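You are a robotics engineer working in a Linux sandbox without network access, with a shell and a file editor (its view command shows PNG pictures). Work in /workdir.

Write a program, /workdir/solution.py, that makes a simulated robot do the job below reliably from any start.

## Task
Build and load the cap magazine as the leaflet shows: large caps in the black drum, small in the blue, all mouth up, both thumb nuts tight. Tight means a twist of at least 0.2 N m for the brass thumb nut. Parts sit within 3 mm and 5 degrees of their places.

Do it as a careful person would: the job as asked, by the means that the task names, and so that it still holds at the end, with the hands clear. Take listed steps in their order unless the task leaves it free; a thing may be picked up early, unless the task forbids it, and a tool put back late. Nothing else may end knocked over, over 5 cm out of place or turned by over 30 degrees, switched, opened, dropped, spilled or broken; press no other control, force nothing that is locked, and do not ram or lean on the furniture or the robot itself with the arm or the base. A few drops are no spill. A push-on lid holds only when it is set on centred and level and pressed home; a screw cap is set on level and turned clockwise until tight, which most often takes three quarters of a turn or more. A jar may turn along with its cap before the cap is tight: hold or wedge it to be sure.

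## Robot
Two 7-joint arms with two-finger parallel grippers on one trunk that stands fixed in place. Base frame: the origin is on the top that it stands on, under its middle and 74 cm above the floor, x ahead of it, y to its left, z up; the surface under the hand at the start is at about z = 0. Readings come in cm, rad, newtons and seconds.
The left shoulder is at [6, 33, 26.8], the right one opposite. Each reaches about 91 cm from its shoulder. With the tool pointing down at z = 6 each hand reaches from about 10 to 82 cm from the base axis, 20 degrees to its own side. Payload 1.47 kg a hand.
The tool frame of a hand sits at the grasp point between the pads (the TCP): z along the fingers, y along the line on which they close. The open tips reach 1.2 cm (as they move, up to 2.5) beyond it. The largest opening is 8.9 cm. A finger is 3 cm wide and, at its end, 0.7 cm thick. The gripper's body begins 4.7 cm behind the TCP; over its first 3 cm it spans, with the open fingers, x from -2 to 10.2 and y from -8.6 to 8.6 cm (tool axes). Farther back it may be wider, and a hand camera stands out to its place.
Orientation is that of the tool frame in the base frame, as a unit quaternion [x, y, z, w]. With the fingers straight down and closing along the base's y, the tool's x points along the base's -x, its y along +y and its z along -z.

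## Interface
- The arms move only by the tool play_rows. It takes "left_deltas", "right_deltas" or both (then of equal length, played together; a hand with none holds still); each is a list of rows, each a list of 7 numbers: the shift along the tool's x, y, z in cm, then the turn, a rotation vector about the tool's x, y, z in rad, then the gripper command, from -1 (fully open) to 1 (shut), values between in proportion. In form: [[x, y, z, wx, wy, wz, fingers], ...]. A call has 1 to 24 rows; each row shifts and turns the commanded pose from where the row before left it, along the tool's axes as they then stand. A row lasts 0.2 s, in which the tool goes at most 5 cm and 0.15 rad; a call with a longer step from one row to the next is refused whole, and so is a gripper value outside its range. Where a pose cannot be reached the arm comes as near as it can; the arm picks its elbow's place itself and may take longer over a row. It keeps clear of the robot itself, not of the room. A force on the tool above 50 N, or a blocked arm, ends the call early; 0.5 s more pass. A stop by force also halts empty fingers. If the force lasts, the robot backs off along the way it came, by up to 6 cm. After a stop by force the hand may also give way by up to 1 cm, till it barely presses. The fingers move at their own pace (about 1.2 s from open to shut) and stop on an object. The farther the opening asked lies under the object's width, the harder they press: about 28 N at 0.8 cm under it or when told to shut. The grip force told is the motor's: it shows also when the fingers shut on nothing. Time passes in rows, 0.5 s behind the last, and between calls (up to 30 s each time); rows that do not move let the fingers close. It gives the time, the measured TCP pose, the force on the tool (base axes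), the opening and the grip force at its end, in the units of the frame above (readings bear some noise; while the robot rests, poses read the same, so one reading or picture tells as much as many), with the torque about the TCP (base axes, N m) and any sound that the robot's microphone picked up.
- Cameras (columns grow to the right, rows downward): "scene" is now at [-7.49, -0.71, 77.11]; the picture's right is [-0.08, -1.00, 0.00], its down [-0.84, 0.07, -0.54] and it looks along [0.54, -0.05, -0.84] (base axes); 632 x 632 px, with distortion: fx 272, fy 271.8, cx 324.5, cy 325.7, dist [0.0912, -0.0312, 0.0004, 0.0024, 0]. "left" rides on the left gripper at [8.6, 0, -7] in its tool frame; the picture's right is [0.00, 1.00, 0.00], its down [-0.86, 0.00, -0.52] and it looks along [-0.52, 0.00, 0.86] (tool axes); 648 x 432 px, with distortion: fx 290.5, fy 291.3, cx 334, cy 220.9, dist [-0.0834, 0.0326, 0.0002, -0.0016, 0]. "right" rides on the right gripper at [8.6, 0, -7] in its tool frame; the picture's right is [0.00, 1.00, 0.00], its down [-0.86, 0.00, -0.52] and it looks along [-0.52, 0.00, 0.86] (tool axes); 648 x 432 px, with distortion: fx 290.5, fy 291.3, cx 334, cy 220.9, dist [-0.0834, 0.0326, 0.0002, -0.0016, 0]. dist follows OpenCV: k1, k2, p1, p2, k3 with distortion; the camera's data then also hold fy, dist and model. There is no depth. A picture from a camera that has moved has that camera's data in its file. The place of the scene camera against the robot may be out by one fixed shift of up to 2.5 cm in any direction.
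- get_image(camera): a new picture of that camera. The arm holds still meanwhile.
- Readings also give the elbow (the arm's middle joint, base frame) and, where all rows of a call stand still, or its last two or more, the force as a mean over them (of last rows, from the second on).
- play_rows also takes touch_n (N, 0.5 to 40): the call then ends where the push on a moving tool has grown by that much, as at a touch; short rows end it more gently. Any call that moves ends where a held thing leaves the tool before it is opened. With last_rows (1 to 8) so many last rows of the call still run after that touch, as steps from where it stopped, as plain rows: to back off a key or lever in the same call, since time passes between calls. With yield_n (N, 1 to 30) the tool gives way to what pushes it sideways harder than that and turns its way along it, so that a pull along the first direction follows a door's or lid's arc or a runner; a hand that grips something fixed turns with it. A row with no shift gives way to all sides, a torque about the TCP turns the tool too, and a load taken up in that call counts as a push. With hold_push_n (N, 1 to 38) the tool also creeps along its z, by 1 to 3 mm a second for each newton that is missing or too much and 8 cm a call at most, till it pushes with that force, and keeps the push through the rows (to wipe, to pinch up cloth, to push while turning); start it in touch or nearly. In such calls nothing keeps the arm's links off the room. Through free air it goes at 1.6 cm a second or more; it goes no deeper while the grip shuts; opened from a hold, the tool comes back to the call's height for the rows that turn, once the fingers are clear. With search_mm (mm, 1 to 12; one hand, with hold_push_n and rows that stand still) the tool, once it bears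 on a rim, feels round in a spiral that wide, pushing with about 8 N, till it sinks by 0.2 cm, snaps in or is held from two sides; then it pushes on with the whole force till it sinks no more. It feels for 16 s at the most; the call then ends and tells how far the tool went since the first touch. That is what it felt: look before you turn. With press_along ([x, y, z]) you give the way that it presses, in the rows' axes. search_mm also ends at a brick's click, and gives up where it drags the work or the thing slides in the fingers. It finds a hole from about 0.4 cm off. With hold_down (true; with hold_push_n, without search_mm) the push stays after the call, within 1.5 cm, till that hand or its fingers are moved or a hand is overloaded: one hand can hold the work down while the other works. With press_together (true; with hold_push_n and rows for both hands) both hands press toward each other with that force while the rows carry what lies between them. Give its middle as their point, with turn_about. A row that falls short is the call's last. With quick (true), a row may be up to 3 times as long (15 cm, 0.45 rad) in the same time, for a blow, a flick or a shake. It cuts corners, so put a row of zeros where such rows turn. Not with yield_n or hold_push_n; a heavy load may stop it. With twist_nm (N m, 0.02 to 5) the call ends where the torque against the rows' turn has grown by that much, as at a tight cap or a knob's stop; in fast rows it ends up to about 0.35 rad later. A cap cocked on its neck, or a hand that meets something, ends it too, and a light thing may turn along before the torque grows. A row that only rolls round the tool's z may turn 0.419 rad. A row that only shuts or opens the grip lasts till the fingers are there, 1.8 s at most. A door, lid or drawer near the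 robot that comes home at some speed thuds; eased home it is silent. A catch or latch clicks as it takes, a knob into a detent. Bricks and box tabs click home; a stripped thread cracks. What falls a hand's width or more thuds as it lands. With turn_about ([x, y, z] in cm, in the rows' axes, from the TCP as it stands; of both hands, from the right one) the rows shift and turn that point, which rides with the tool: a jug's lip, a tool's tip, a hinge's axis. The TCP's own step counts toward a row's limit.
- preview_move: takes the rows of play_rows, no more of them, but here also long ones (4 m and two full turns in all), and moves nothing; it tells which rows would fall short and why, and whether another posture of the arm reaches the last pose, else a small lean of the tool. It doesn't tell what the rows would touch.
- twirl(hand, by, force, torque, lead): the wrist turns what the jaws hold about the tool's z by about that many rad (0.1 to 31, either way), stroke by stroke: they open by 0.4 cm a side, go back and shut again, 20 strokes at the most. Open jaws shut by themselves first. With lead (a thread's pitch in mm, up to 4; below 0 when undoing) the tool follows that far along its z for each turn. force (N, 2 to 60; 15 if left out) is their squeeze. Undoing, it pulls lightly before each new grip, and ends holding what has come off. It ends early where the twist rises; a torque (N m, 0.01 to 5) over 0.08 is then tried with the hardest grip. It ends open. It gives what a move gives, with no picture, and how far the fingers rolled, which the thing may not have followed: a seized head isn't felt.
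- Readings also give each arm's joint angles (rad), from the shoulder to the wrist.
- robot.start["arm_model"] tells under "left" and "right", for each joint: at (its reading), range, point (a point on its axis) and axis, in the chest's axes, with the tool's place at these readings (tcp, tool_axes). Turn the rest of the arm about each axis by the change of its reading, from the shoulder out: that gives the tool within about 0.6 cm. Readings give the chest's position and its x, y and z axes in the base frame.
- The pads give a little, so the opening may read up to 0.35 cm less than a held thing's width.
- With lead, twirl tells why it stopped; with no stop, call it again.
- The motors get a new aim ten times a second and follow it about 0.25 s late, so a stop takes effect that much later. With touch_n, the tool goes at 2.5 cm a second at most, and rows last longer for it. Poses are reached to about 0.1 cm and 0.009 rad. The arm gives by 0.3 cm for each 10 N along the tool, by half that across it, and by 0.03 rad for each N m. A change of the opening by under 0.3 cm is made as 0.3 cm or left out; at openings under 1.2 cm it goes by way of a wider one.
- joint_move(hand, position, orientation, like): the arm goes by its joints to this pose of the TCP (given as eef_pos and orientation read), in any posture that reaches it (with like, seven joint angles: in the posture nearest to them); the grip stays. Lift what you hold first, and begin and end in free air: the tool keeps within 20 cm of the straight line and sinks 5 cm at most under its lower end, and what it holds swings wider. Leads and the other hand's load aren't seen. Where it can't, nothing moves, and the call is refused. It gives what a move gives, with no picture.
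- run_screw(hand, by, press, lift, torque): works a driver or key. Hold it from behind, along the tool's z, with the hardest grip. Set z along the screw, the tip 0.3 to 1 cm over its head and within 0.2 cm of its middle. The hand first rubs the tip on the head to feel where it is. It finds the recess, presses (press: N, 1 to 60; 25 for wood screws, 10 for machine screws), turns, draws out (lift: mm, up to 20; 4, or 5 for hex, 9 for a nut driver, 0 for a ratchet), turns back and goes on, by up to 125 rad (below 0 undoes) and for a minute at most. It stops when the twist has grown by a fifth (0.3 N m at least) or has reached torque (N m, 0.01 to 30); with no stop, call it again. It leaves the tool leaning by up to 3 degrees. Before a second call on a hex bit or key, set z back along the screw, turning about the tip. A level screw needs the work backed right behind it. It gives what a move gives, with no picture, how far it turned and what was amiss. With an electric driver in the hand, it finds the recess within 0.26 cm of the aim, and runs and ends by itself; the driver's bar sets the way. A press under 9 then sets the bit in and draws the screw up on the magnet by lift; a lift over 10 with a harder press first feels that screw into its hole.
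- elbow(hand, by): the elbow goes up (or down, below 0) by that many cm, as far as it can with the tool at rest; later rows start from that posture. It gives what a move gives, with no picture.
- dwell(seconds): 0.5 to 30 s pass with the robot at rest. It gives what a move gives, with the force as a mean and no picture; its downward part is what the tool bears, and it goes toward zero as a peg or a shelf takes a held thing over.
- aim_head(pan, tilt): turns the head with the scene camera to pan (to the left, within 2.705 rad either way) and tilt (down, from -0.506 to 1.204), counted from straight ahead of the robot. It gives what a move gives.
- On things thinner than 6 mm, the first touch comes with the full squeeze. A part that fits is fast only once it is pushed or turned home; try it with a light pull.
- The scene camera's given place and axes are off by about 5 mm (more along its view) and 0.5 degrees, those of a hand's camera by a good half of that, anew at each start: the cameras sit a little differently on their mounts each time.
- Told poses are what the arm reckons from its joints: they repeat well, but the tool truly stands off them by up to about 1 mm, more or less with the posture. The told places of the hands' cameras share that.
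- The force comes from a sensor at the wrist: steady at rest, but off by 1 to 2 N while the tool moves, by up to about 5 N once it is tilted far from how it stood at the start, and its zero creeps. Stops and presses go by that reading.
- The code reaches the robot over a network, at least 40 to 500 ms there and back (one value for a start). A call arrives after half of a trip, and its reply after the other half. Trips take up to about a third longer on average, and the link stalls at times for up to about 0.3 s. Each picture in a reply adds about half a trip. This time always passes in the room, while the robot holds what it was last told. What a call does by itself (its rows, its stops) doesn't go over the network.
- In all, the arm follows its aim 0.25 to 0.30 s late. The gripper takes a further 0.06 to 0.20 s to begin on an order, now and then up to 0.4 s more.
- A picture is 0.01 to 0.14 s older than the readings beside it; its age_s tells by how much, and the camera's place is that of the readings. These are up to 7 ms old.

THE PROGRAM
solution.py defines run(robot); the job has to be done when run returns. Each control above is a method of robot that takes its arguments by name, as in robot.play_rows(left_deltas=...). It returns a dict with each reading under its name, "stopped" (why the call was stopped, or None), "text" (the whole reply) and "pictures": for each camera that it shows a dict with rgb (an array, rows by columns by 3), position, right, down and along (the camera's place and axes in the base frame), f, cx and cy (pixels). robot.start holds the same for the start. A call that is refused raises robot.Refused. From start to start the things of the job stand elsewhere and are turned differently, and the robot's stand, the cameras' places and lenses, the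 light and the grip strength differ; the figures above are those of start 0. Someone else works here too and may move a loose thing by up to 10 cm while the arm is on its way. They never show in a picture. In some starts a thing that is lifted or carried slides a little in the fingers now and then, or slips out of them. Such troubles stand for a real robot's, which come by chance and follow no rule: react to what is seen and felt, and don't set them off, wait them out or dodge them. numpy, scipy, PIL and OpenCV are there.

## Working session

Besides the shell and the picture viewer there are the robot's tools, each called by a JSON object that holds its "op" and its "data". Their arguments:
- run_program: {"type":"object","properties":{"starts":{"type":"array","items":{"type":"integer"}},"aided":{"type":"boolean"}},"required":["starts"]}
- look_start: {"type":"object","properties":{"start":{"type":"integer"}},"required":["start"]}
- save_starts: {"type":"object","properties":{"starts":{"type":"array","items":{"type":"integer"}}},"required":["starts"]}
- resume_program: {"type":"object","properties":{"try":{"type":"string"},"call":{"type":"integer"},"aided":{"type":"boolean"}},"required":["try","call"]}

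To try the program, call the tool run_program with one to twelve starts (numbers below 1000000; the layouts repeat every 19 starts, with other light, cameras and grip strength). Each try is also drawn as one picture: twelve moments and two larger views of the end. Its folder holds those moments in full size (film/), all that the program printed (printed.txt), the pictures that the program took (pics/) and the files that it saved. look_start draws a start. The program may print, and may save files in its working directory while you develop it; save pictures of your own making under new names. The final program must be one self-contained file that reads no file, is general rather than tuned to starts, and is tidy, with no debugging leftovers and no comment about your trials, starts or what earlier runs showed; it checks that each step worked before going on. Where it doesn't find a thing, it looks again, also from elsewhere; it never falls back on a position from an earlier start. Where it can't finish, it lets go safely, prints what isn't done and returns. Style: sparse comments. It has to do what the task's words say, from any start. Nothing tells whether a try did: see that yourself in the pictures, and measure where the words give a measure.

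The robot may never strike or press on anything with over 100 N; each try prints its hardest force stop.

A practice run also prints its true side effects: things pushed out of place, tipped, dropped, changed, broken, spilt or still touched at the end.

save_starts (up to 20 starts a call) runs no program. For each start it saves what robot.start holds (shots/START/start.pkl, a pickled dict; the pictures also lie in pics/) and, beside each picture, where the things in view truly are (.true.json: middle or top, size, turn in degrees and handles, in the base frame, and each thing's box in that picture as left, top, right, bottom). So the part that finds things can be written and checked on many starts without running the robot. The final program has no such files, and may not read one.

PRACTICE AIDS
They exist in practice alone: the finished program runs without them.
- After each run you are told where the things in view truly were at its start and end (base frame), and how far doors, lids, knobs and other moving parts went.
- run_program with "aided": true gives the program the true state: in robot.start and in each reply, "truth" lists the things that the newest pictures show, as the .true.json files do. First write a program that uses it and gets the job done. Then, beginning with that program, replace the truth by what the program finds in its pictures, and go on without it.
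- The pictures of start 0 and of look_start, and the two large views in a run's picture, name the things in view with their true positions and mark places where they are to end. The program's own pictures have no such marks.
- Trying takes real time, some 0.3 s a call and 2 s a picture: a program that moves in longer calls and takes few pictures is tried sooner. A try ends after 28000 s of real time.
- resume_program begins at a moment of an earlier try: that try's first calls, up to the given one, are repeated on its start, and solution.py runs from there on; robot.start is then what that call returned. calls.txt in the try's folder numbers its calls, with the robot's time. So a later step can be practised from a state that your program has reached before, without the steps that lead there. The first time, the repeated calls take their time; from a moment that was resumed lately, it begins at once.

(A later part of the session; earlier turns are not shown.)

```bash
cd /workdir; cat src/g_moves.py src/h_survey.py
```

```text
# Getting about.

SPINS = np.arange(24) * np.pi / 12
LIFT = 4.2


class Mover:
    """Moves one arm at a time over the table while the other one is parked."""

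    def __init__(self, robot):
        self.robot = robot
        self.readings = dict(robot.start)
        self.arms = [Arm(robot, side, self.readings) for side in SHOULDERS]
        self.active = None
        self.table = None
        self.berths, self.troubles = {}, []
        self.barred = []        # tool poses that turned out to be out of reach

    @contextmanager
    def attempt(self):
        """Ends a block at a trouble, or at readings that make no sense, and notes why."""
        try:
            yield
        except (Trouble, LookupError, ValueError, cv2.error) as trouble:
            self.troubles.append(str(trouble))

    def other(self, arm):
        return self.arms[1 - self.arms.index(arm)]

    @staticmethod
    def folded(arm, outward):
        bearing = outward * np.sign(SHOULDERS[arm.side][1])
        return frame(SHOULDERS[arm.side] * (1, 1, 0)) @ yawed(bearing) @ frame((31, 0, 39)) @ hand_down(np.pi)

    def parking(self, arm):
        """A pose in which an arm is out of the other's way, and the room that it takes there."""
        if arm not in self.berths:
            walls = np.vstack([self.table.furniture(), MAST])
            poses = [self.folded(arm, outward) for outward in (1.1, 0.5, 0.0)]
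            pose = next((p for p in poses if self.gaps(arm, posture(arm.side, p)[0], OPEN, walls) > 4), poses[-1])
            self.berths[arm] = pose, arm.prisms(pose)
        return self.berths[arm]

    def park(self):
        self.go(self.active, self.parking(self.active)[0])

    def use(self, arm):
        if self.active not in (arm, None):
            self.park()
        self.active = arm

    def obstacles(self, arm, without=None):
        return np.vstack([self.table.obstacles(without), self.parking(self.other(arm))[1]])

    @staticmethod
    def gaps(arm, joints, width, obstacles, load=(), skim=False):
        """The room around the arm at these joint angles; with skim, what it stays just above doesn't count."""
        balls = arm.balls(joints, width, load)
        lowest = balls[..., 2] - balls[..., 3]
        if skim:
            obstacles = obstacles[obstacles[:, 7] > lowest.min() - 0.08]
        return np.minimum(clearance(balls, obstacles), (lowest + (balls[..., 3] == 0)).min(-1))

    def strain(self, arm, poses, width, obstacles, rise=0.0):
        """What it costs to come down to each pose; infinite where that can't be done."""
        cost = np.zeros(len(poses))
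        for lifted in {0.0, rise}:
            joints, slack = posture(arm.side, backed(poses, lifted))
            for barred in self.barred:
                cost += 15 * np.exp(-(((backed(poses, lifted) - barred) * (4, 4, 4, 1)) ** 2).sum((1, 2)))
            cost += np.where(slack > 0, 0.6 * (1 - np.clip(slack, 0, 1)) ** 2, np.inf)
            cost += 6 * ramp(abs(joints[:, 0]), 1.2, 1.7)
            able = np.isfinite(cost)
            if able.any():
                gap = self.gaps(arm, joints[able], width, obstacles, skim=True)
                cost[able] += np.where(gap > 0.05, 4 * (1 - np.clip(gap / 0.9, 0, 1)) ** 2, np.inf)
        return cost

    def travel(self, arm, poses):
        """Roughly the seconds that it takes to get to each pose."""
        start = arm.pose if self.active in (arm, None) else self.parking(arm)[0]
        roll = abs(posture(arm.side, poses)[0][..., 6] - posture(arm.side, start)[0][6])
        change = 4.0 * (self.active not in (arm, None))
        return np.linalg.norm(place_of(poses) - place_of(start), axis=-1) / 25 + roll + change

    def ways(self, arm, start, goal, by_rows):
        """Lists of legs (end, spin) to try, the better ones first; a leg without a spin is a swing by the joints."""
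        def level(pose, height):
            return raised(pose, max(0.0, height - pose[2, 3]))

        top = max(start[2, 3], goal[2, 3])
        heights = [0, *(top + np.array([0, 1.5, 3, 6, 10])), *[h for h in (24, 32, 39) if h > top + 12]]
        short = wrap(yaw_of(goal) - yaw_of(start))
        manners = [(short, short - 2 * np.pi * np.sign(short)), (None,)]
        for spins in manners if by_rows else manners[::-1]:
            for height, spin in itertools.product(heights, spins):
                yield [(level(start, height), 0.0), (level(goal, height), spin), (goal, 0.0)]
        for bearing, height, first, last in itertools.product((0.0, -0.5), (39, 22), (0, 14, 30), (0, 14, 30)):
            hub = raised(self.folded(arm, bearing), height - 39)
            yield [(level(start, first), 0.0), (hub, None), (level(goal, last), None), (goal, 0.0)]

    def way(self, arm, goal, load, refused):
        """The legs (start, end, spin) of a way that is as clear as a margin asks, or else as its ends are."""
        obstacles, width = self.obstacles(arm), max(arm.width, arm.opening)
        ends = self.gaps(arm, np.array([arm.joints, posture(arm.side, goal)[0]]), width, obstacles, load).min()
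        by_rows = dot(arm.pose[:3, 2], goal[:3, 2]) > 0.6 and (len(load) > 0 or self.travel(arm, goal) < 0.7)
        for share, way in itertools.product((1.0, 0.45), self.ways(arm, arm.pose, goal, by_rows)):
            legs, start, joints = [], arm.pose, arm.joints
            for end, spin in way:
                if np.allclose(start, end, atol=0.01):
                    continue
                if spin is None and (len(refused) > 2 or any(np.allclose(end, to, atol=2) for to in refused)):
                    break
                path = arm.arc(joints, end) if spin is None else arm.track(joints, line(start, end, 1.2, spin))
                margin = min(share * (1.8 if spin is None else 1.1), ends - 0.15)
                if path is None or arm.drift(path[-1], end) > max(0.7, arm.drift(joints, start) + 0.15):
                    break
                if self.gaps(arm, path, width, obstacles, load).min() < margin:
                    break
                legs.append((start, end, spin))
                start, joints = end, path[-1]
            else:
                return legs
        self.barred.append(goal)
        raise Trouble("there is no free way")

    def go(self, arm, goal, load=(), refused=()):
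        """Moves the tool, and the points of a load given in its frame, to a pose."""
        self.use(arm)
        for swings, legs in itertools.groupby(self.way(arm, goal, load, refused), lambda leg: leg[2] is None):
            if swings:
                for _, end, _ in legs:
                    try:
                        unhindered(arm.swing(end))
                    except Refusal:
                        return self.go(arm, goal, load, (*refused, end))
            else:
                poses = np.concatenate([line(a, b, 3.5 if len(load) else 4.5, spin) for a, b, spin in legs])
                unhindered(arm.follow(np.concatenate([poses, poses[-1:]])))
        if np.linalg.norm(place_of(arm.pose) - place_of(goal)) > 1.0:
            self.barred.append(goal)
            raise Trouble("the arm fell short")

    def lookout(self, arms, target, distance, roll, slant):
        """An arm and its pose for looking down at a target from a distance."""
        options = []
        for arm, tilt in itertools.product(arms, (-0.35, 0.0, -0.6, 0.3)):
            poses = frame(target) @ hand_down(SPINS, tilt) @ frame(-CAMERA - distance * np.array([-0.45, 0, 0.89]))
            cost = self.strain(arm, poses, OPEN, self.obstacles(arm)) + 2.5 * abs(tilt - slant)
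            joints = posture(arm.side, poses)[0]
            cost += 5 * (self.gaps(arm, joints, OPEN, self.obstacles(arm)) < 2.5)
            if roll is None:
                cost += 0.3 * self.travel(arm, poses)
            else:
                cost += 3 * abs(joints[:, 6] - roll)
            options.append((cost.min(), arm, poses[cost.argmin()]))
        cost, arm, pose = min(options, key=lambda option: option[0])
        if not np.isfinite(cost):
            raise Trouble("there is no place to look from")
        return arm, pose

# Getting to know the table.

class Surveyor(Mover):

    def fold_arms(self):
        for arm in self.arms:
            goal = self.folded(arm, 0.0)
            try:
                arm.swing(goal)
            except Refusal:
                arm.slide(frame(place_of(goal)) @ hand_down(yaw_of(arm.pose)), 4.5)
                arm.swing(goal)

    def find_bench(self):
        for aim in (None, (0.0, 1.0), (0.5, 0.9), (-0.5, 0.9), (0.0, 0.7)):
            if aim:
                self.robot.aim_head(pan=aim[0], tilt=aim[1])
            view = View(self.robot.get_image(camera="scene")["pictures"]["scene"])
            view.grade()
            base = find_base(view)
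            found = None if base is None else find_leaflet(view, base)
            if found:
                return Table(*found)
        raise Trouble("the base and the leaflet are not to be seen")

    def calibrate_cameras(self):
        """Looks at the base's screws with each hand from several sides; gives the views."""
        table, views, sights = self.table, [], []
        arms = sorted(self.arms, key=lambda a: -np.linalg.norm(SHOULDERS[a.side] - place_of(table.bench)))
        self.active = arms[1]
        for arm in arms:
            good = 0
            for roll, distance in ((2.2, 27), (0.0, 22), (-2.2, 30), (-1.1, 24), (1.1, 24), (0.0, 32)):
                view = self.view_of([arm], place_of(table.bench), distance, roll)
                if view is None:
                    continue
                ways = np.vstack([slides(2.5, 0.05), (0, 0, 0.6, 0, 0, 0)])
                bench, score, _ = view.fit(table.bench, [BASE.body], ways, view.orange)
                screws = find_screws(view, bench) if score > 0.35 else []
                sights += [(arm.side, view, index, view.project(place)) for index, place in screws]
                views.append((arm, view))
                good += len(screws) > 2
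                if screws:
                    table.bench = raised(bench, -bench[2, 3])
                if good == 3:
                    break
            if good < 2:
                raise Trouble(f"the {arm.side} camera does not see the base's screws")
        table.bench, fixes, error = calibrate(sights, table.bench)
        if error > 0.8:
            raise Trouble("the cameras do not agree on the base")
        for arm, view in views:
            arm.offset, arm.mount = fixes[arm.side]
            view.correct(arm.offset, arm.mount)
        return [view for _, view in views]

    def read_labels(self, views):
        """The sign of the base's y at the end that the blue label marks."""
        blue = np.zeros(len(LABELS))
        for view, (index, label) in itertools.product(views, enumerate(LABELS)):
            pixels = view.project(carried(self.table.bench, label + box((-0.3, 0, 0.3), np.linspace(-1, 1, 7), (0,))))
            colour = view.sample(view.colour, pixels)
            blue[index] += ((colour[:, 2] - colour[:, 0] > 0.5) * view.sample(view.open, pixels)).sum()
        if blue.max() < 5:
            raise Trouble("the labels on the base are not to be seen")
        return np.sign(LABELS[blue.argmax(), 1])

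    def view_of(self, arms, target, distance, roll=None, slant=-0.3):
        """A picture of a place from a distance, or None if no hand gets there."""
        with self.attempt():
            arm, pose = self.lookout(arms, target, distance, roll, slant)
            self.use(arm)
            arm.open(OPEN)
            self.go(arm, pose)
            return arm.look()
        return None

    def search(self, kinds, around, looks):
        """Looks over the parts of the table not seen yet, nearest first, until no thing of these kinds is missing."""
        table = self.table
        table.unseen &= beside(table.spots, table.furniture()) > 1.5
        table.unseen &= clearance(np.insert(table.spots, 3, 0, axis=1)[:, None], np.vstack([MAST, COLUMNS])) > 1.5
        for _ in range(looks):
            if not table.missing(kinds) or not table.unseen.any():
                break
            spots = table.spots[table.unseen]
            crowd = (np.linalg.norm(spots[:, None] - spots, axis=-1) < 12).sum(1)
            first = spots[(np.linalg.norm((spots - around)[:, :2], axis=1) - 3 * np.sqrt(crowd)).argmin()]
            table.unseen &= np.linalg.norm(table.spots - first, axis=1) > 4
            view = self.view_of(self.arms, first, 33)
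            if view:
                table.absorb(view)

    def locate(self, seat, near):
        """Looks from several sides for a drum or the cover, which may have fallen onto something or into its seat."""
        table, kind = self.table, seat.kind
        for _ in range(2):
            views = list(filter(None, (self.view_of([self.active], near, 25, roll) for roll in (-1.8, 0.0, 1.8))))
            if len(views) < 2:
                return
            for view in views:
                table.absorb(view)
            thing = find_leaning(views, kind, near)
            if thing.quality > 0.5 and apart(thing.pose, frame(near)) < 7:
                break
            near = place_of(thing.pose) * (1, 1, 0)
        if thing.quality > 0.5:
            seat.filled = abs(thing.pose - seat.pose)[:3, 2:].max() < 0.25 and any(sits(view, seat) for view in views)
            table.loose = [other for other in table.loose if other.kind is not kind] + [thing] * (not seat.filled)

    def seek(self, seat):
        """Looks for the parts for a seat whose place is not known; tells whether one is needed and at hand."""
        table, kind, near = self.table, seat.kind, place_of(self.active.pose) * (1, 1, 0)
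        if kind.period and table.missing([kind], lambda thing: thing.on_table):
            self.locate(seat, near)
        base = place_of(table.bench)
        for target, distance, roll in ((near, 24, None), (base, 24, -1.6), (near, 30, 0.0), (base, 24, 1.6)):
            view = table.missing([kind]) and self.view_of([self.active], target, distance, roll)
            if view:
                table.absorb(view)
        self.search([kind], near, 4)
        if table.missing([kind]) and not table.like(kind):
            table.doubt(near, 200)
            self.search([kind], near, 24)
        return not seat.filled and bool(table.like(kind))

    def survey(self):
        self.fold_arms()
        self.table = table = self.find_bench()
        views = self.calibrate_cameras()
        for view in views:
            table.absorb(view)
        self.search(LOOSE, carried(table.bench, [(-8, 0, 0)])[0], 14)
        table.lay_out(self.read_labels(views))
        for thing in table.loose:
            thing.disturbed = False
```

```bash
cd /workdir; cat src/i_handle.py
```

```text
# Taking and setting down.

TILTS = (0.0, -0.2, 0.2, -0.4, 0.4, -0.55, 0.55, -0.7, 0.7, -0.85)
SPARE = 0.9
# On a lying part's footing: the grip from which a quarter turn stands it up.
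STAND_UP = frame((0.55, 0, 0.1)) @ hand_down(0.0, -1.08) @ frame((PAD, 0, -tip_length(0)))


def grasps(floor, width, tilt, offset=0.0, bite=0.25):
    """Tool poses over the origin, one for each spin, with the tips lowest at floor.

    The origin lies offset from the pads' middle, or else where tilted tips are higher by bite.
    """
    offset = offset or np.sign(tilt) * max(0.0, PAD - bite / max(np.tan(abs(tilt)), 0.01))
    height = floor + (PAD - abs(offset)) * np.sin(abs(tilt))
    return frame(height * UP) @ hand_down(SPINS, tilt) @ frame((-offset, 0, -tip_length(width)))


def footing(kind, poses, level=0.0):
    """Level frames under the middle of a part, with x the way that it leans."""
    middles = carried(poses, [(0, 0, kind.height / 2)])[..., 0, :]
    return frame(middles * (1, 1, 0) + level * UP) @ yawed(np.arctan2(poses[..., 1, 2], poses[..., 0, 2]))


def rescues(thing):
    """Ways to take a thing that can't go straight to its seat: cost, tool poses, width."""
    kind, rise = thing.kind, thing.pose[2, 2]
    if kind.period:
        for tilt in TILTS[:5]:
            poses = thing.pose @ grasps(kind.floor, kind.width, tilt)
            yield 5 + 4 * abs(tilt), poses[abs(poses[:, 2, 1]) < 0.15], kind.width
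        return
    foot, middle = footing(kind, thing.pose, thing.bottom), thing.middle[2] - thing.bottom
    floors, turns = (max(0.15, middle - 0.8), middle - 0.3, middle + 0.25), [(slice(None), 0.0)]
    if abs(rise) < 0.5:
        yield 1, (foot @ STAND_UP)[None], kind.width
        floors, turns = floors[:2], [(sorted({k, 12 - k, 12 + k, -k % 24}), SPINS[k]) for k in (0, 6, 2, 4)]
    stances = [(0.0, shift) for shift in (0.0, -0.8, 0.8, -1.15, 1.15)] + [(tilt, 0.0) for tilt in TILTS[1:]]
    stances += [(tilt, np.copysign(1.15, tilt)) for tilt in TILTS[1:5]]
    for floor, (spins, turn), (tilt, shift) in itertools.product(floors, turns, stances):
        width = kind.width * np.cos(turn) + kind.height * np.sin(turn)
        width += (rise > 0.5) * kind.height / 2 * np.sqrt(max(0.0, 1 - rise ** 2))
        cost = 8 + 6 * floor + 2 * abs(tilt) + abs(shift) + np.sin(turn) + 3 * np.sin(2 * turn)
        poses = foot @ grasps(floor, width, tilt, shift, 0.9 if rise > 0.5 else 0.25)[spins]
        yield cost + 6 * (rise < -0.5 and -0.8 < tilt < 0.5), poses, width


def squeezed(kind, pose, width):
    """A part's pose in the tool frame once the pads have centred it and, by its sides, turned it into their plane."""
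    middle, axis = Thing(kind, pose).middle, pose[:3, 2]
    normal = cross(axis, unit(axis * (1, 0, 1)))
    turn = unit(normal) * np.arcsin(min(1.0, abs(axis[1]))) * (abs(width - kind.width) < 0.2)
    return frame(middle * (1, 0, 1), turn) @ frame(-middle) @ pose


@dataclass(eq=False)
class Plan:
    cost: float
    arm: Arm
    grasp: np.ndarray
    width: float
    end: np.ndarray = None      # the thing's pose in its seat; without one it goes to a free spot
    shift: np.ndarray = None    # the way that the hand drags it, if it can't be gripped


class Handler(Surveyor):

    def __init__(self, robot):
        super().__init__(robot)
        self.load = None        # what the hand holds, with its pose in the tool frame
        self.retreat = None     # the height from which the hand came down
        self.tried = []

    def effort(self, arm, thing, picks, width):
        """What it costs to take a thing by each of these tool poses."""
        cost = self.strain(arm, picks, width + SPARE, self.obstacles(arm, thing), LIFT)
        for tried in self.tried:
            alike = abs((picks - tried) * (2, 2, 2, 1)) < 0.8
            cost += 2 * alike.all((1, 2)) + 2 * alike[..., 2:].all((1, 2))
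        return cost + 0.2 * self.travel(arm, backed(picks, LIFT))

    def plan_move(self, thing, goal, tilts, hover):
        """The easiest way to take a thing that stands on the table and put it at a goal, or None."""
        kind, best = thing.kind, None
        steps = np.arange(len(SPINS))
        fitting = (steps[:, None] - steps) % max(1, round(kind.period / SPINS[1])) == 0
        for tilt, arm in itertools.product(tilts, self.arms):
            if best and best.cost < 4 * abs(tilt):
                break
            holds = grasps(kind.floor, kind.width, tilt)
            picks, puts = thing.pose @ holds, goal @ holds
            take = self.effort(arm, thing, picks, kind.width) + 1.5 * (kind is COVER) * np.sin(SPINS) ** 2
            if np.isfinite(take).any():
                put = self.strain(arm, puts, kind.width + SPARE, self.obstacles(arm, thing), hover)
                roll = posture(arm.side, picks)[0][:, 6, None] - posture(arm.side, puts)[0][:, 6]
                cost = np.where(fitting, take[:, None] + put + 0.35 * abs(roll) + 4 * abs(tilt), np.inf)
                i, j = np.unravel_index(cost.argmin(), cost.shape)
                if cost[i, j] < (best.cost if best else np.inf):
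                    best = Plan(cost[i, j], arm, picks[i], kind.width, goal @ yawed(SPINS[j] - SPINS[i]))
        return best

    def plan_rescue(self, thing):
        best = None
        for (bias, picks, width), arm in itertools.product(rescues(thing), self.arms):
            if best is None or bias < best.cost:
                cost = bias + self.effort(arm, thing, picks, width)
                if cost.min() < (best.cost if best else np.inf):
                    best = Plan(cost.min(), arm, picks[cost.argmin()], width)
        return best

    def plan_drag(self, thing):
        """A way to draw a part into the open with the closed finger tips on top of it; it rolls half as far."""
        body, around, best = carried(thing.pose, thing.kind.shell), self.table.obstacles(thing), None
        top, around = footing(thing.kind, thing.pose, body[:, 2].max()), around[around[:, 7] > thing.bottom + 0.3]
        stances = [(0.0, offset) for offset in (0.0, -0.6, 0.6, -1.0, 1.0)]
        stances += [(tilt, np.copysign(1.4, tilt)) for tilt in TILTS[1:7]]
        for (tilt, offset), sense in itertools.product(stances, (-1, 1)):
            behind = 0.3 if tilt else PAD - sense * offset
            lengths = np.minimum(3, 2 * behind / (abs(np.sin(SPINS)) + 1e-6))
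            shifts = sense * lengths[:, None] * (top @ yawed(SPINS))[:, :3, 0]
            room = np.array([beside(body + share * shifts[:, None], around).min(-1) for share in (0, 0.15, 0.5)])
            bias = np.where(room.min(0) > min(room[0, 0], 0.3) - 0.1, 6 / (0.5 + room[2].clip(0)), np.inf)
            bias += 4 * abs(tilt) + 3 * (abs(offset) + (abs(thing.pose[2, 2]) < 0.5)) * abs(np.cos(SPINS))
            poses = top @ grasps(0.0, 0.0, tilt, offset)
            for arm in self.arms if bias.min() < (best.cost if best else np.inf) else ():
                cost = bias + self.effort(arm, thing, poses, -SPARE)
                cost += self.strain(arm, frame(shifts) @ poses, 0.0, self.obstacles(arm, thing))
                if cost.min() < (best.cost if best else np.inf):
                    best = Plan(cost.min(), arm, poses[cost.argmin()], thing.kind.width, shift=shifts[cost.argmin()])
        return best

    def examine(self, arm, thing):
        """Looks at a thing from close by and gives it anew, measured finely."""
        view = arm.look()
        if thing.on_table or not thing.kind.period:
            thing.quality = 0.0
            self.table.absorb(view)
        found = min(self.table.like(thing.kind), key=lambda t: apart(t.pose, thing.pose), default=None)
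        if found is not None and apart(found.pose, thing.pose) < 3:
            guesses = (found, thing) if self.table.same_place(found, thing) else (found,)
            pose, score = max((refine(view, guess) for guess in guesses), key=lambda fit: fit[1])
            if score > found.kind.clear:
                found.pose, found.quality = pose, score
            if score > found.kind.clear or found.quality > 0 and not (found.upright and found.on_table):
                return found
            self.table.forget(found)
        self.table.forget(thing)
        raise Trouble(f"the {thing.kind.name} is not where it was")

    def approach(self, thing, plan, planner):
        """Brings a hand over a thing, ready to take it."""
        try:
            for _ in range(5):
                arm = plan.arm
                self.use(arm)
                arm.open(plan.width + SPARE)
                self.go(arm, backed(plan.grasp, LIFT))
                expected = thing.middle
                thing = self.examine(arm, thing)
                anew = planner(thing)
                if anew is None:
                    break
                plan = anew
                near = self.travel(arm, backed(plan.grasp, LIFT)) < (0.5 if plan.end is not None else 0.2)
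                near &= np.linalg.norm(thing.middle - expected) < 0.8
                if plan.arm is arm and near and dot(arm.pose[:3, 2], plan.grasp[:3, 2]) > 0.95:
                    return thing, plan
            raise Trouble(f"there is no way to take the {thing.kind.name}")
        finally:
            self.tried.append(plan.grasp)

    def descend(self, arm, thing, goal, width):
        """Comes down around or onto a thing; gives the height by which the hand stayed short."""
        arm.open(width + SPARE)
        tips = carried(goal, box((-PAD, PAD), (0,), (tip_length(width),)))[:, 2].min()
        self.go(arm, backed(goal, carried(thing.pose, thing.kind.body)[:, 2].max() + 0.8 - tips))
        if not arm.reaches(goal):
            self.barred.append(goal)
            raise Trouble(f"the {thing.kind.name} is too near the robot")
        self.retreat, thing.disturbed = goal[2, 3] + LIFT + 0.8 * (not thing.on_table), True
        short = arm.lower(goal, 0.5, touch_n=5)
        if short > 0.5:
            raise Trouble(f"the fingers met something at the {thing.kind.name}")
        return short

    def pinch(self, arm, thing, grasp, width):
        short, kind = self.descend(arm, thing, grasp, width), thing.kind
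        arm.grip((kind.width if thing.upright else min(kind.width, kind.height)) - SPARE)
        return short

    def drag(self, thing, plan):
        arm = plan.arm
        self.descend(arm, thing, plan.grasp, -SPARE)
        arm.follow(np.array([arm.pose] * 4), hold_push_n=4)
        arm.slide(frame(plan.shift) @ arm.pose, 0.4, hold_push_n=4)
        self.release(arm)
        thing.pose, thing.quality = frame(plan.shift / 2) @ thing.pose, 0.0
        self.table.absorb(arm.look())

    def steady(self, arm, cap, floor, bearing):
        """Pinches a cap along a bearing and lets go again, which rights it if it leans that way."""
        width, spins = cap.kind.width + 0.3, abs(np.cos(SPINS)) < 0.55
        spot = frame(place_of(cap.pose)) @ yawed(bearing)
        picks = np.concatenate([spot @ grasps(floor, width, tilt)[spins] for tilt in TILTS[:7]])
        cost = self.effort(arm, cap, picks, width + 0.5) + 4 * abs(picks[:, 2, 0])
        cost += 9 * abs(picks[:, :3, 1] @ spot[:3, 1])
        if np.isfinite(cost).any():
            self.tried.append(picks[cost.argmin()])
            self.pinch(arm, cap, self.tried[-1], width)
            self.release(arm)

    def take(self, thing, plan):
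        arm, kind = plan.arm, thing.kind
        if plan.end is not None and kind in CAPS and thing.disturbed:
            self.steady(arm, thing, kind.floor, yaw_of(plan.grasp))
        short = self.pinch(arm, thing, plan.grasp, plan.width)
        if not arm.holds or plan.end is not None and (short > 0.3 or abs(arm.width + 0.04 - kind.width) > 0.2):
            arm.grip(plan.width + SPARE)
            raise Trouble(f"the fingers did not close well on a {kind.name}")
        self.table.loose.remove(thing)
        self.load = Thing(kind, squeezed(kind, np.linalg.inv(arm.pose) @ thing.pose, arm.width))

    def back_off(self, arm):
        retreat, self.retreat = self.retreat, None
        unhindered(arm.slide(backed(arm.pose, retreat - arm.pose[2, 3]), 1.5))

    def check_load(self, arm):
        if not arm.holds:
            raise Trouble(f"the {self.load.kind.name} has left the fingers")

    def lift(self, arm):
        self.back_off(arm)
        self.check_load(arm)

    def carry(self, arm, goal):
        load = self.load
        self.go(arm, goal @ np.linalg.inv(load.pose), carried(load.pose, load.kind.shell))
        self.check_load(arm)
        self.retreat = arm.pose[2, 3]

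    def release(self, arm):
        if arm.holds:
            arm.grip(arm.width + SPARE)
        self.load, self.retreat = None, arm.pose[2, 3] + LIFT + 0.5
        self.back_off(arm)

    def free_place(self, arm, tilt):
        """A pose on the table for the load with the tool at a tilt, or None; lying, it must be fit to be stood up."""
        kind, table = self.load.kind, self.table
        held = Thing(kind, hand_down(0.0, tilt) @ self.load.pose)
        rest = frame(-held.middle * (1, 1, 0) - held.bottom * UP) @ held.pose
        handy = (apart(frame(table.spots), table.bench) < 36) & (beside(table.spots, KEEP_OUT) > 8)
        spots = table.spots[table.bare & handy]
        spots = spots[beside(spots, table.obstacles()) > kind.solids[0][2] + 2]
        ends = (frame(spots)[:, None] @ yawed(SPINS) @ rest).reshape(-1, 4, 4)
        tools, onward = ends @ np.linalg.inv(self.load.pose), footing(kind, ends) @ STAND_UP
        lying = abs(rest[2, 2]) < 0.65
        cost = 0.3 * self.travel(arm, tools) + 0.05 * apart(ends, table.bench)
        cost[posture(arm.side, tools)[1] < 0] = np.inf
        if lying:
            cost += 9 * (np.max([posture(side, onward)[1] for side in SHOULDERS], axis=0) < 0.4)
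        for tried in self.tried:
            cost += 2 * (apart(ends, tried) < 3)
        best = np.argsort(cost)[:500]
        room = beside(carried(ends[best], kind.shell[::3]), table.obstacles()).min(-1, initial=99)
        cost = cost[best] + self.strain(arm, tools[best], arm.width + SPARE, self.obstacles(arm), LIFT)
        cost += np.where(room > 1, 6 / np.maximum(room, 1), np.inf)
        if lying:
            cost += np.min([np.minimum(12, self.strain(hand, onward[best], 4.0, self.obstacles(hand), LIFT)
                                       + 2 * (hand is not arm)) for hand in self.arms], axis=0)
        return ends[best[cost.argmin()]] if np.isfinite(cost).any() else None

    def set_down(self, arm):
        """Puts the load on a free spot of the table: upright if the grip allows that, or else so that it lies."""
        x, y, z = self.load.pose[:3, 2]
        upright, present = np.arctan2(-x, -z), np.arcsin(-arm.pose[2, 0])
        lying = wrap(upright + np.pi / 2, np.pi)
        toppling = lying - np.copysign((0.3, 0.55), lying - present) if abs(upright - present) > 2.6 else ()
        tilts = (upright, lying, *toppling, present) if abs(y) < 0.2 else (present,)
        places = (self.free_place(arm, tilt) for tilt in tilts if abs(tilt) < 1.2)
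        end = next((place for place in places if place is not None), None)
        if end is None:
            raise Trouble(f"there is no room for the {self.load.kind.name}")
        self.carry(arm, raised(end, LIFT))
        goal = end @ np.linalg.inv(self.load.pose)
        if not arm.slide(raised(goal, 1.6), 1.0, touch_n=4):
            arm.lower(raised(goal, -0.3), 0.25, touch_n=3)
        self.table.loose.append(Thing(self.load.kind, end, 0.0))
        self.release(arm)
        self.table.absorb(arm.look())

    def tidy(self):
        """After a mishap: gets the hand clear, and puts down what it still holds."""
        arm = self.active
        if self.load and not arm.holds:
            self.load = None
            self.table.doubt(place_of(arm.pose), 14)
        if arm.holds and not self.load:
            arm.grip(arm.width + SPARE)
        if self.retreat is not None:
            self.back_off(arm)
        if self.load:
            self.set_down(arm)
```

```bash
cd /workdir; cat src/j_job.py src/z_dev.py; cat tmp/e_rain.py; cat tmp/s1.py; cat off.py
```

```text
# The job.

TWIST, THREAD_MM = 0.3, 1.25
LEAN_LIMITS = np.radians([3, 3, 3, 3.5, 4, 4, 4.5, 5])


class Assembler(Handler):

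    @staticmethod
    def hover(seat):
        """The height of a part's foot over the table before it is lowered into its seat."""
        return max(seat.mouth, POST_TOP) + 0.8

    @staticmethod
    def depth(seat, floor):
        """How far down a part's foot is brought, with the finger tips floor over that."""
        return max(seat.pose[2, 3], seat.mouth + 0.1 - floor) if seat.kind in CAPS else seat.pose[2, 3] - 0.1

    @staticmethod
    def perched(pose, seat):
        """Whether a part in this pose is a nut on the tip of its stud."""
        return seat.kind is NUT and apart(pose, seat.pose) < 0.5 and pose[2, 3] > NUT_FOOT

    def plan(self, thing, seat):
        depth = self.depth(seat, seat.kind.floor - 0.1)
        move = None
        if thing.kind is seat.kind and thing.upright and (thing.on_table or self.perched(thing.pose, seat)):
            move = self.plan_move(thing, raised(seat.pose, depth - seat.pose[2, 3]),
                                  TILTS[:1] if seat.kind is NUT else TILTS, self.hover(seat) - depth)
        rescue = None if move and move.cost < 15 else self.plan_rescue(thing)
        return min(filter(None, (move, rescue)), key=lambda plan: plan.cost, default=None)

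    def choose(self, seat):
        """A thing to take next, its plan and its planner.

        Strays on the magazine come first, then the near and easy parts, then what hems them in; dragging comes last.
        """
        table, planner = self.table, partial(self.plan, seat=seat)
        parts = sorted(table.like(seat.kind), key=lambda t: (t.on_table, apart(t.pose, self.active.pose)))
        options = [(-20 * (not thing.on_table), thing, planner) for thing in parts]
        for reach, other in itertools.product((1.5, 3.5), table.loose):
            near = any(beside(thing.middle, prisms_of(other.kind, other.pose)) < reach for thing in parts)
            options += [(20 + 2 * reach, other, planner)] * (near and other.kind not in (HOLDER, seat.kind))
        options += [(36, thing, self.plan_drag) for thing in parts if not seat.kind.period]
        least, best = np.inf, None
        for bias, thing, planner in options:
            plan = planner(thing) if least > max(bias, 0) + 2.5 else None
            if plan and bias + plan.cost < least:
                least, best = bias + plan.cost, (thing, plan, planner)
        if best is None:
            for thing in parts:
                table.forget(thing)
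            raise Trouble(f"there is no way to take a {seat.kind.name}")
        return best

    def push_home(self, arm, seat, end):
        """Lowers the load into its seat, feeling for the way in if it meets a rim."""
        load, kind, view = self.load, seat.kind, arm.look()
        load.pose = np.linalg.inv(arm.pose) @ fit_held(view, kind, arm.pose @ load.pose)
        if kind in CAPS:
            view.hide([carried(arm.pose @ load.pose, kind.body)], 1)
            end = frame(0.7 * pocket_shift(view, seat)) @ end
        floor = carried(np.linalg.inv(load.pose), box((-PAD, PAD), (0,), (tip_length(kind.width),)))[:, 2].min()
        level = raised(end, -end[2, 3]) @ np.linalg.inv(load.pose)
        inside = seat.pose[2, 3] + 0.3 if kind.period else seat.mouth - 0.17
        arm.lower(raised(level, seat.mouth + 0.35), 1.0, touch_n=5)
        arm.lower(raised(level, self.depth(seat, floor)), 0.25, touch_n=5)
        for _ in range(1 + (kind in DRUMS)):
            self.check_load(arm)
            if (arm.pose @ load.pose)[2, 3] > inside:
                arm.feel(4, 8)
        self.check_load(arm)
        if (arm.pose @ load.pose)[2, 3] > inside:
            raise Trouble(f"the {kind.name} does not go into its place")

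    def twirl(self, arm, seat, way):
        """Turns a nut on (1) or off (-1) until something stops it; gives the reason and how far the fingers rolled."""
        lowest, rolled = NUT.floor + tip_length(NUT.width), 0.0
        for _ in range(7):
            stopped = arm.call("twirl", hand=arm.side, by=31 * way, force=15, torque=TWIST if way > 0 else 1.0,
                               lead=THREAD_MM * way)
            arm.opening = arm.width if arm.width > NUT.width + 0.3 else NUT.width - SPARE
            rolled += self.readings.get("fingers rolled", 0.0)
            if stopped:
                return stopped, rolled
            unwind = -arm.joints[6] * np.sign(SHOULDERS[arm.side][1])
            centred = raised(frame(place_of(seat.pose)), max(lowest, arm.pose[2, 3] - NUT_FOOT))
            arm.follow(line(arm.pose, centred @ hand_down(yaw_of(arm.pose) + unwind), 3.0, unwind))
        return "", rolled

    def tighten(self, arm, seat):
        stopped, rolled = self.twirl(arm, seat, 1)
        cocked = rolled < 22 and (arm.pose @ self.load.pose)[2, 3] > NUT_FOOT + 0.45
        if cocked or "twist" not in stopped:
            self.twirl(arm, seat, -1)
            raise Trouble("the thumb nut does not run down its stud")

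    def confirm(self, seats, view=None):
        """Looks, if need be from several sides, whether the parts are in their seats; empties those that fail."""
        middle = np.mean([place_of(seat.pose) for seat in seats], axis=0)
        for roll in (None, -1.6, 1.6):
            view = view or self.view_of([self.active], middle, 20, roll)
            seats, view = [seat for seat in seats if not (view and sits(view, seat))], None
            if not seats:
                return True
        for seat in seats:
            seat.filled = False
            if not seat.kind.period:
                self.table.loose.append(Thing(seat.kind, raised(seat.pose, 0.3), 0.0))
        return False

    def straighten(self, drum, limit, roll):
        """Rights the caps that lean in a drum, and turns the drum back if it has turned; tells whether all was well."""
        caps = [s for s in self.table.mounted if s.kind in CAPS and apart(s.pose, drum.pose) < POCKET_RING + 0.1]
        middle = place_of(drum.pose) + 2.2 * UP
        views = list(filter(None, (self.view_of([self.active], middle, 15, roll + turn, 0.3) for turn in (-2, 0, 2))))
        if not views:
            return False
        for view in views:
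            view.hide([carried(post, POST[POST[:, 2] > BASE_TOP]) for post in self.table.posts])
        shifts, leans = np.swapaxes([stance(views, cap) for cap in caps], 0, 1)
        turns = dot(shifts, np.array([cap.pose[:3, 1] for cap in caps])) / POCKET_RING
        pinches = [(cap, lean) for cap, lean in zip(caps, leans) if np.linalg.norm(lean) > limit]
        if abs(turns.mean()) > 0.8 * limit:
            pinches.append((caps[abs(turns).argmax()], caps[abs(turns).argmax()].pose[:3, 1]))
        drum.askew = bool(pinches)
        for cap, way in pinches:
            self.steady(self.active, cap, cap.kind.height - 0.6, np.arctan2(way[1], way[0]))
        return not pinches

    def advance(self, seat):
        """Takes a part for a seat and mounts it, or lays it ready for that."""
        thing, plan = self.approach(*self.choose(seat))
        if plan.shift is not None:
            self.drag(thing, plan)
            return
        arm = plan.arm
        self.take(thing, plan)
        if plan.end is None:
            self.lift(arm)
            self.set_down(arm)
            return
        if not self.perched(arm.pose @ self.load.pose, seat):
            self.lift(arm)
            self.carry(arm, raised(plan.end, self.hover(seat) - plan.end[2, 3]))
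        self.push_home(arm, seat, plan.end)
        if seat.kind is NUT:
            self.tighten(arm, seat)
        seat.filled, self.tried, self.barred = True, [], []
        self.release(arm)
        view = arm.look()
        if seat.kind in CAPS and not sits(view, seat, 0.2):
            self.steady(arm, seat, seat.kind.height - 0.6, yaw_of(seat.pose) + np.pi / 2)
            view = arm.look()
        self.confirm([seat], view)

    def fill(self, seat):
        """Mounts a part; a cover that has fallen is only laid ready, since it may have struck the caps."""
        for _ in range(18):
            with self.attempt():
                self.tidy()
                if seat.filled or not self.seek(seat):
                    break
                if seat.kind is COVER and any(cover.disturbed and cover.on_table for cover in self.table.like(COVER)):
                    break
                self.advance(seat)
        return seat.filled

    def build(self, seats):
        """Fills seats in their order and makes sure of them."""
        for limit, roll in zip(LEAN_LIMITS, itertools.cycle((0.0, 0.6, -0.6))):
            if not all(self.fill(seat) for seat in seats):
                break
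            with self.attempt():
                present = self.confirm([seat for seat in seats if not seat.kind.period])
                if present and all([self.straighten(seat, limit, roll) for seat in seats if seat.kind in DRUMS]):
                    break
        return all(seat.filled for seat in seats)

    def work(self):
        self.survey()
        seats = self.table.seats
        under_cover = [seat.kind for seat in seats].index(COVER)
        for _ in range(6):
            if not self.build(seats[:under_cover]):
                break
            for cover in self.table.like(COVER):
                cover.disturbed = False
            if self.build(seats[under_cover:]) or self.table.covered:
                break

    def withdraw(self):
        if self.active is not None:
            for step in (self.tidy, self.tidy, self.park):
                with self.attempt():
                    step()

    def report(self):
        seats = self.table.seats if self.table else []
        empty = Counter(seat.kind.name for seat in seats if not seat.filled)
        faults = [f"{count} x {name} not mounted" for name, count in empty.items()]
        faults += [f"the {seat.kind.name} or a cap in it may be askew" for seat in seats if seat.askew]
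        if seats and not faults:
            print("The magazine is built and loaded, and both thumb nuts are tight.")
        else:
            print(f"Not done: {'; '.join(faults) or 'nothing is mounted'}. Last trouble: {self.troubles[-1:]}")


def run(robot):
    job = Assembler(robot)
    try:
        with job.attempt():
            job.work()
    finally:
        job.withdraw()
        job.report()

# ---------------- development harness (not part of the final program) ----------------
import pickle, time, traceback, os
LOG = open('log.txt', 'w')
def log(*a):
    print(*a, file=LOG, flush=True)
np.set_printoptions(precision=2, suppress=True, linewidth=200)
def ps(T):
    return f"{place_of(T)} yaw {np.degrees(yaw_of(T)):.1f} tilt {np.degrees(np.arccos(np.clip(abs(T[2,2]),0,1))):.1f}"
class Proxy:
    def __init__(s, r):
        s.r = r; s.start = r.start; s.Refused = r.Refused; s.n = 0; s.truth = None; s.t = 0; s.last = None; s.t0 = time.time()
    def __getattr__(s, name):
        def f(**kw):
            s.n += 1
            try:
                out = getattr(s.r, name)(**kw)
            except s.Refused as e:
                log(f'[{s.n}] {name} REFUSED {e}'); raise
            h = kw.get('hand') or ('left' if 'left_deltas' in kw else 'right' if 'right_deltas' in kw else None)
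            opts = {k: v for k, v in kw.items() if 'deltas' not in k and k not in ('press_along', 'hand', 'position', 'orientation', 'like')}
            s.t = out.get('time_s', s.t)
            if name == 'get_image':
                s.truth = out.get('truth'); s.last = out['pictures']
                log(f'[{s.n}] picture {kw["camera"]}')
            elif name == 'preview_move':
                log(f'[{s.n}] preview', out['text'][:200].replace('\n', ' '))
            elif h:
                T = frame(out[h + '_eef_pos'], Rotation.from_quat(out[h + '_orientation']).as_rotvec())
                extra = {k: v for k, v in out.items() if not k.startswith(('left_', 'right_', 'chest', 'head', 'time_s', 'text', 'pictures', 'truth', 'stopped')) and 'joints allow' not in k}
                log(f"[{s.n}] t={s.t} {name} {h[0]} n={len(kw.get(h + '_deltas', []))} {opts or ''} {ps(T)} w={out[h + '_width']} gf={out[h + '_gripper_force']} F={out[h + '_ft_force']} q={np.array(out[h + '_joint angles']).round(1).tolist()} {('STOP ' + out['stopped']) if out['stopped'] else ''} {extra or ''}")
            return out
        return f
NAMES = {'large weld cap': LARGE_CAP, 'small weld cap': SMALL_CAP, 'brass thumb nut': NUT, 'black drum': BLACK_DRUM, 'blue drum': BLUE_DRUM, 'clear cover': COVER, 'large cap holder': HOLDER, 'small cap holder': HOLDER}
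JOB = None
def true_of(kind, pose):
    R = JOB.robot
    c = carried(pose, [(0, 0, kind.height / 2)])[0]
    L = [t for t in (R.truth or []) if NAMES.get(t['name']) is kind or (kind in CAPS and NAMES.get(t['name']) in CAPS)]
    if not L: return 'no truth'
    t = min(L, key=lambda t: np.linalg.norm(np.array(t['centre']) - c))
    dy = np.degrees(wrap(np.radians(t['yaw'] - 90) - yaw_of(pose), kind.period)) if kind.period else 0
    return f"TRUE {t['name']} d={np.array(t['centre']) - c} dyaw {dy:.1f} tilt {t['tilt']}"
def traced(owner, name, after=None, before=None):
    f = owner[name] if isinstance(owner, dict) else getattr(owner, name)
    def g(*a, **k):
        if before: before(*a, **k)
        try:
            r = f(*a, **k)
        except Trouble as e:
            if not getattr(e, 'told', 0): log(f'  TROUBLE in {name}: {e}'); e.told = 1
            raise
        if after: after(r, *a, **k)
        return r
    if isinstance(owner, dict): owner[name] = g
    else: setattr(owner, name, g)
STATES = {}
def keep(r, arm):
    tb = JOB.table
    STATES[JOB.robot.n] = dict(side=arm.side, mount=arm.mount, offset=arm.offset, pose=arm.pose, width=arm.width, opening=arm.opening, truth=JOB.robot.truth, bench=tb.bench, leaflet=tb.leaflet,
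        bare=np.packbits(tb.bare), spots=tb.spots[[0, -1]], seats=[(t.kind.name, t.pose, t.mouth, t.filled) for t in tb.seats],
        loose=[(t.kind.name, t.pose, t.quality) for t in tb.loose], mounted=[(t.kind.name, t.pose) for t in tb.mounted], load=JOB.load and (JOB.load.kind.name, JOB.load.pose))
    if KEEP: pickle.dump(STATES, open('states.pkl', 'wb'))
KEEP = True
traced(Arm, 'look', keep)
traced(globals(), 'calibrate', lambda r, sights, b: log('  calibrate', len(sights), ps(r[0]), {h: (place_of(o), place_of(m), np.degrees(turn_of(m))) for h, (o, m) in r[1].items()}, 'rms', round(r[2], 2)))
def show_table(r=None, *a):
    tb = JOB.table
    log('  leaflet', ps(tb.leaflet))
    for t in tb.loose: log('   ', t.kind.name, ps(t.pose), round(t.quality, 2))
traced(Table, 'absorb', lambda r, tb, v: log('  absorb:', [sum(t.kind is k for t in tb.loose) for k in LOOSE], 'odd', [(t.kind.name, t.middle.round(1).tolist(), round(float(t.pose[2, 2]), 1), round(t.quality, 2)) for t in tb.loose if not (t.upright and t.on_table)], 'unseen', tb.unseen.sum()))
traced(Surveyor, 'survey', show_table)
@contextmanager
def _attempt(self):
    try:
        yield
    except Trouble as trouble:
        self.troubles.append(str(trouble))
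    except (LookupError, ValueError, cv2.error) as trouble:
        log('  BUG', traceback.format_exc()); self.troubles.append('BUG ' + str(trouble))
Mover.attempt = _attempt
def attach(job):
    global JOB
    JOB = job
    return job
traced(Handler, 'examine', lambda r, j, arm, th: log('  examine', r.kind.name, ps(r.pose), round(r.quality, 2), 'moved', round(float(apart(r.pose, th.pose)), 2), true_of(r.kind, r.pose)))
traced(Assembler, 'plan', lambda r, j, th, seat=None: log('  plan', th.kind.name, th.middle, r and (r.arm.side, round(r.cost, 2), ps(r.grasp), 'RESCUE w %.2f' % r.width if r.end is None else '')))
traced(globals(), 'fit_held', lambda r, v, k, pose: log('  held', k.name, 'fit shift', place_of(r) - place_of(pose), round(np.degrees(wrap(yaw_of(r) - yaw_of(pose))), 1), true_of(k, pose)))
traced(Assembler, 'confirm', lambda r, j, seats, view=None: log('  confirm', r, [true_of(s.kind, s.pose) for s in seats[:1]], [t['tilt'] for t in j.robot.truth or [] if len(seats) > 1]))
traced(Handler, 'steady', lambda r, j, arm, cap, *a: log('  steadied', true_of(cap.kind, cap.pose)))
traced(globals(), 'stance', lambda r, views, seat: log('  stance', place_of(seat.pose), 'shift', r[0, :2], 'lean', np.degrees(r[1, :2]).round(1), np.degrees(np.linalg.norm(r[1])).round(1), true_of(seat.kind, seat.pose)))
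traced(Handler, 'free_place', lambda r, j, arm, turn: log('  free place', turn, r is not None and ps(r)))
traced(globals(), 'find_leaning', lambda r, v, k, near: log('  leaning', k.name, ps(r.pose), round(r.quality, 2), true_of(k, r.pose)))
traced(Assembler, 'fill', before=lambda j, seat: seat.filled or log('=== fill', seat.kind.name, ps(seat.pose)))
traced(Handler, 'plan_drag', lambda r, j, th: log('  plan drag', th.kind.name, th.middle, th.pose[:3, 2], r and (r.arm.side, round(r.cost, 2), ps(r.grasp), r.shift)))
traced(Handler, 'drag', lambda r, j, th, p: log('  dragged', true_of(th.kind, th.pose)))
for _n in ('go', 'approach', 'choose', 'take', 'tidy', 'advance', 'seek', 'lookout', 'steady'): traced(Assembler, _n)
def restore(job, blob):
    import base64, zlib
    d = pickle.loads(zlib.decompress(base64.b64decode(blob)))
    kinds = {k.name: k for k in LOOSE}
    tb = job.table = Table(d['bench'], d['bench'] @ d['leaflet'])
    tb.bare[:] = (tb.spots[:, 0] > 15) & (tb.spots[:, 0] < 75) & (abs(tb.spots[:, 1]) < 35); tb.unseen[:] = False
    tb.loose = [Thing(kinds[k], p, q) for k, p, q in d['loose']]
    tb.seats = [Seat(kinds[k], p, mouth=m, filled=f) for k, p, m, f in d['seats']]
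    for arm in job.arms:
        arm.offset, arm.mount = d['fix'][arm.side]; arm.opening = arm.width
        if arm.side == d['side']: job.active = arm; arm.opening = d.get('opening', arm.width)
    job.load = d['load'] and Thing(kinds[d['load'][0]], d['load'][1])
def harness(robot, body, blob=None):
    P = Proxy(robot)
    if blob:
        import base64, zlib
        P.start = dict(robot.start, arm_model=pickle.loads(zlib.decompress(base64.b64decode(blob)))['arm_model'])
    job = attach(Assembler(P))
    try:
        if blob: restore(job, blob)
        body(job)
    except Exception:
        log(traceback.format_exc()); print(traceback.format_exc()[-600:])
    job.withdraw()
    job.report()
    print('t', P.t, 'troubles', dict(__import__('collections').Counter(t[-75:][:40] if 'left the tool' not in t else 'slip' for t in job.troubles)))
def run(robot):
    harness(robot, lambda job: job.work())
def rain(job, chances, seed, spread=1.6):
    """lets go of the load near its seat, with the chance given for its kind"""
    push = job.push_home; rng = np.random.default_rng(seed); done = set()
    def hook(arm, seat, end):
        if id(seat) in done or rng.random() > chances.get(seat.kind, 0) or (arm.pose @ job.load.pose)[2, 3] < job.hover(seat) - 0.4:
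            return push(arm, seat, end)
        done.add(id(seat))
        off = np.r_[rng.normal(0, spread * rng.choice([0.3, 1, 1.5]), 2), rng.uniform(0, 0.8)]
        start = arm.pose; goal = frame(off) @ start; moving = rng.random() < 0.5
        if np.isfinite(job.strain(arm, goal[None], arm.width + 2.0, job.obstacles(arm))).all():
            if moving:
                far = frame(unit(off * (1, 1, 0)) * 3) @ goal
                if np.isfinite(job.strain(arm, far[None], arm.width + 2.0, job.obstacles(arm))).all():
                    arm.slide(far, 2.0); arm.opening = arm.width + 1.6; arm.slide(goal, 1.2)
            else:
                arm.slide(goal, 2.0)
        arm.grip(seat.kind.width + 1.6); arm.follow(np.array([arm.pose] * 5)); job.retreat = arm.pose[2, 3]
        arm.look()
        odd = [(t['name'][:5], np.round(carried(np.linalg.inv(job.table.bench), [t['centre']])[0], 1).tolist(), t['tilt']) for t in job.robot.truth if t['tilt'] > 2]
        log('  DROPPING', seat.kind.name, off, moving, 'ODD', odd); job.load = None; job.table.doubt(place_of(arm.pose), 14)
        raise Trouble('scripted drop')
    job.push_home = hook
def run(robot):
    def body(job):
        rain(job, {LARGE_CAP: 0.7, SMALL_CAP: 0.7}, int(abs(robot.start['left_eef_pos'][0]) * 1000))
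        job.survey(); S = job.table.seats
        log('  BUILT', job.build(S[:14]))
    harness(robot, body)
# dataset of seat views: crops + features
import sys; sys.path.insert(0,'/workdir')
from off import *
import os
OUT=[]
for run in sys.argv[2:]:
  for d in sorted(glob.glob(f'runs/{run}*')):
    name=d[5:]
    last=None
    for n,f,s,v in views(name):
        if not s.get('seats') or not s['truth']: continue
        seats=[Seat(KINDS[k],p,mouth=m,filled=fl) for k,p,m,fl in s['seats']]
        if not (seats[0].filled and seats[1].filled) or seats[14].filled: continue
        caps=[t for t in s['truth'] if 'weld' in t['name']]
        for i,seat in enumerate(seats[2:14]):
            top=place_of(seat.pose)+seat.kind.height*UP; ray=top-place_of(v.eye)
            if np.linalg.norm(ray)>36 or ray@v.eye[:3,2]<3: continue
            ring=v.project(carried(seat.pose,lathe((seat.kind.radius*1.1,seat.kind.height))))
            if v.sample(v.open,ring).mean()<.6: continue
            near=[t for t in caps if np.linalg.norm((np.array(t['centre'])-seat.middle)[:2])<1.3 and t['centre'][2]>2.3 and t['centre'][2]<4.6]
            if not near: lab='empty'; t=None
            else:
                t=min(near,key=lambda t:np.linalg.norm(np.array(t['centre'])-seat.middle))
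                lab='good' if t['tilt']<=15 and t['centre'][2]<2.95 and NAMES[t['name']] is seat.kind else 'odd'
            OUT.append(dict(run=name,n=n,i=i+2,lab=lab,t=t,load=bool(s.get('load')),filled=seat.filled,dist=np.linalg.norm(ray),slant=np.linalg.norm(unit(ray)[:2])))
pickle.dump(OUT,open(sys.argv[1],'wb'))
import collections; print(collections.Counter(o['lab'] for o in OUT))
# offline helpers
import sys, glob, json, pickle, numpy as np, cv2, time
def load(*names):
    g={}
    for f in sorted(glob.glob('/workdir/src/[a-y]_*.py')):
        exec(compile(open(f).read(),f,'exec'),g)
    return g
globals().update({k:v for k,v in load().items() if not k.startswith('__')})
def pic(f):
    d=json.load(open(f[:-4]+'.json')); d['rgb']=cv2.imread(f)[:,:,::-1].copy(); return d
def truth(f): return json.load(open(f[:-4]+'.true.json'))['things']
def image(v): return np.clip(np.exp(v.colour)-8,0,255).astype(np.uint8)[:,:,::-1].copy()
def crop(v,items,half=None,size=300,gain=1.0,text=''):
    """items: list of (pose,outlines,colour)"""
    uv=v.project(np.vstack([carried(items[0][0],o) for o in items[0][1]])); c=(uv.min(0)+uv.max(0))/2
    half=half or np.ptp(uv,axis=0).max()*.65+4; s=size/2/half
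    M=np.array([[s,0,size/2-s*c[0]],[0,s,size/2-s*c[1]]])
    im=image(v).astype(np.float32); im*=(.7+.3*v.open)[...,None]
    im=cv2.warpAffine(np.clip(255*(im/255)**(1/gain),0,255).astype(np.uint8),M,(size,size),flags=cv2.INTER_CUBIC)
    for T,outs,col in items:
        p,n=v.contour(T,outs)
        for q in (v.project(carried(T,p))-c)*s+size/2:
            if abs(q).max()<5000: cv2.circle(im,tuple(int(x) for x in (q*8).round()),8,col,-1,cv2.LINE_AA,3)
    for i,t in enumerate(text.split('\n')): cv2.putText(im,t,(3,13+14*i),0,.42,(255,255,255),3); cv2.putText(im,t,(3,13+14*i),0,.42,(0,0,0),1)
    return im
def sheet(ims,cols,out='/workdir/tmp/a.png'):
    ims=list(ims); H=max(i.shape[0] for i in ims);W=max(i.shape[1] for i in ims)
    ims=[cv2.copyMakeBorder(i,0,H-i.shape[0],0,W-i.shape[1],0) for i in ims]
    while len(ims)%cols: ims.append(ims[0]*0)
    cv2.imwrite(out,np.vstack([np.hstack(ims[i:i+cols]) for i in range(0,len(ims),cols)]))
np.set_printoptions(precision=2,suppress=True,linewidth=170)
KINDS={k.name:k for k in LOOSE}
NAMES={'large weld cap':LARGE_CAP,'small weld cap':SMALL_CAP,'brass thumb nut':NUT,'black drum':BLACK_DRUM,'blue drum':BLUE_DRUM,'clear cover':COVER,'large cap holder':HOLDER,'small cap holder':HOLDER}
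def views(run,only=None,last_mount=True):
    """yields (n,file,state,view)"""
    d=glob.glob(f'/workdir/runs/{run}*')[0]; S=pickle.load(open(d+'/states.pkl','rb'))
    fs=[f for f in sorted(glob.glob(d+'/pics/*.png'),key=lambda f:int(f.split('/')[-1].split('_')[0])) if 'scene' not in f and '/000_' not in f]
    fs=fs[-len(S):]
    mounts={s['side']:(s.get('offset',np.eye(4)),s['mount']) for s in S.values()}
    for (n,s),f in zip(S.items(),fs):
        if only is not None and n not in only: continue
        v=View(pic(f)); v.correct(*(mounts[s['side']] if last_mount else (s.get('offset',np.eye(4)),s['mount']))); v.hide([carried(s['pose'],c) for c in finger_clouds(s['width'])])
        yield n,f,s,v
def table_of(s,blue=None):
    t=Table(s['bench'],s['bench']@s['leaflet']); t.loose=[Thing(KINDS[k],p,q) for k,p,q in s['loose']]
    for b in (1,-1):
        t.lay_out(b)
        for x in t.seats: x.filled=any(k==x.kind.name and apart(p,x.pose)<1 for k,p in s['mounted'])
        if len(t.mounted)==len(s['mounted']): break
    return t
def draw(v,things,text=''):
    im=image(v); im=(im*(.7+.3*v.open)[...,None]).astype(np.uint8)
    for t in things:
        p,_=v.contour(t.pose,[t.kind.body,*t.kind.edges[1:2]] if t.kind is not COVER else t.kind.edges)
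        for q in v.project(carried(t.pose,p)):
            if abs(q).max()<5000: cv2.circle(im,tuple(int(x) for x in (q*8).round()),6,(0,255,0) if t.upright else (255,0,255),-1,cv2.LINE_AA,3)
    cv2.putText(im,text,(5,20),0,.6,(0,0,255),2); return im
```

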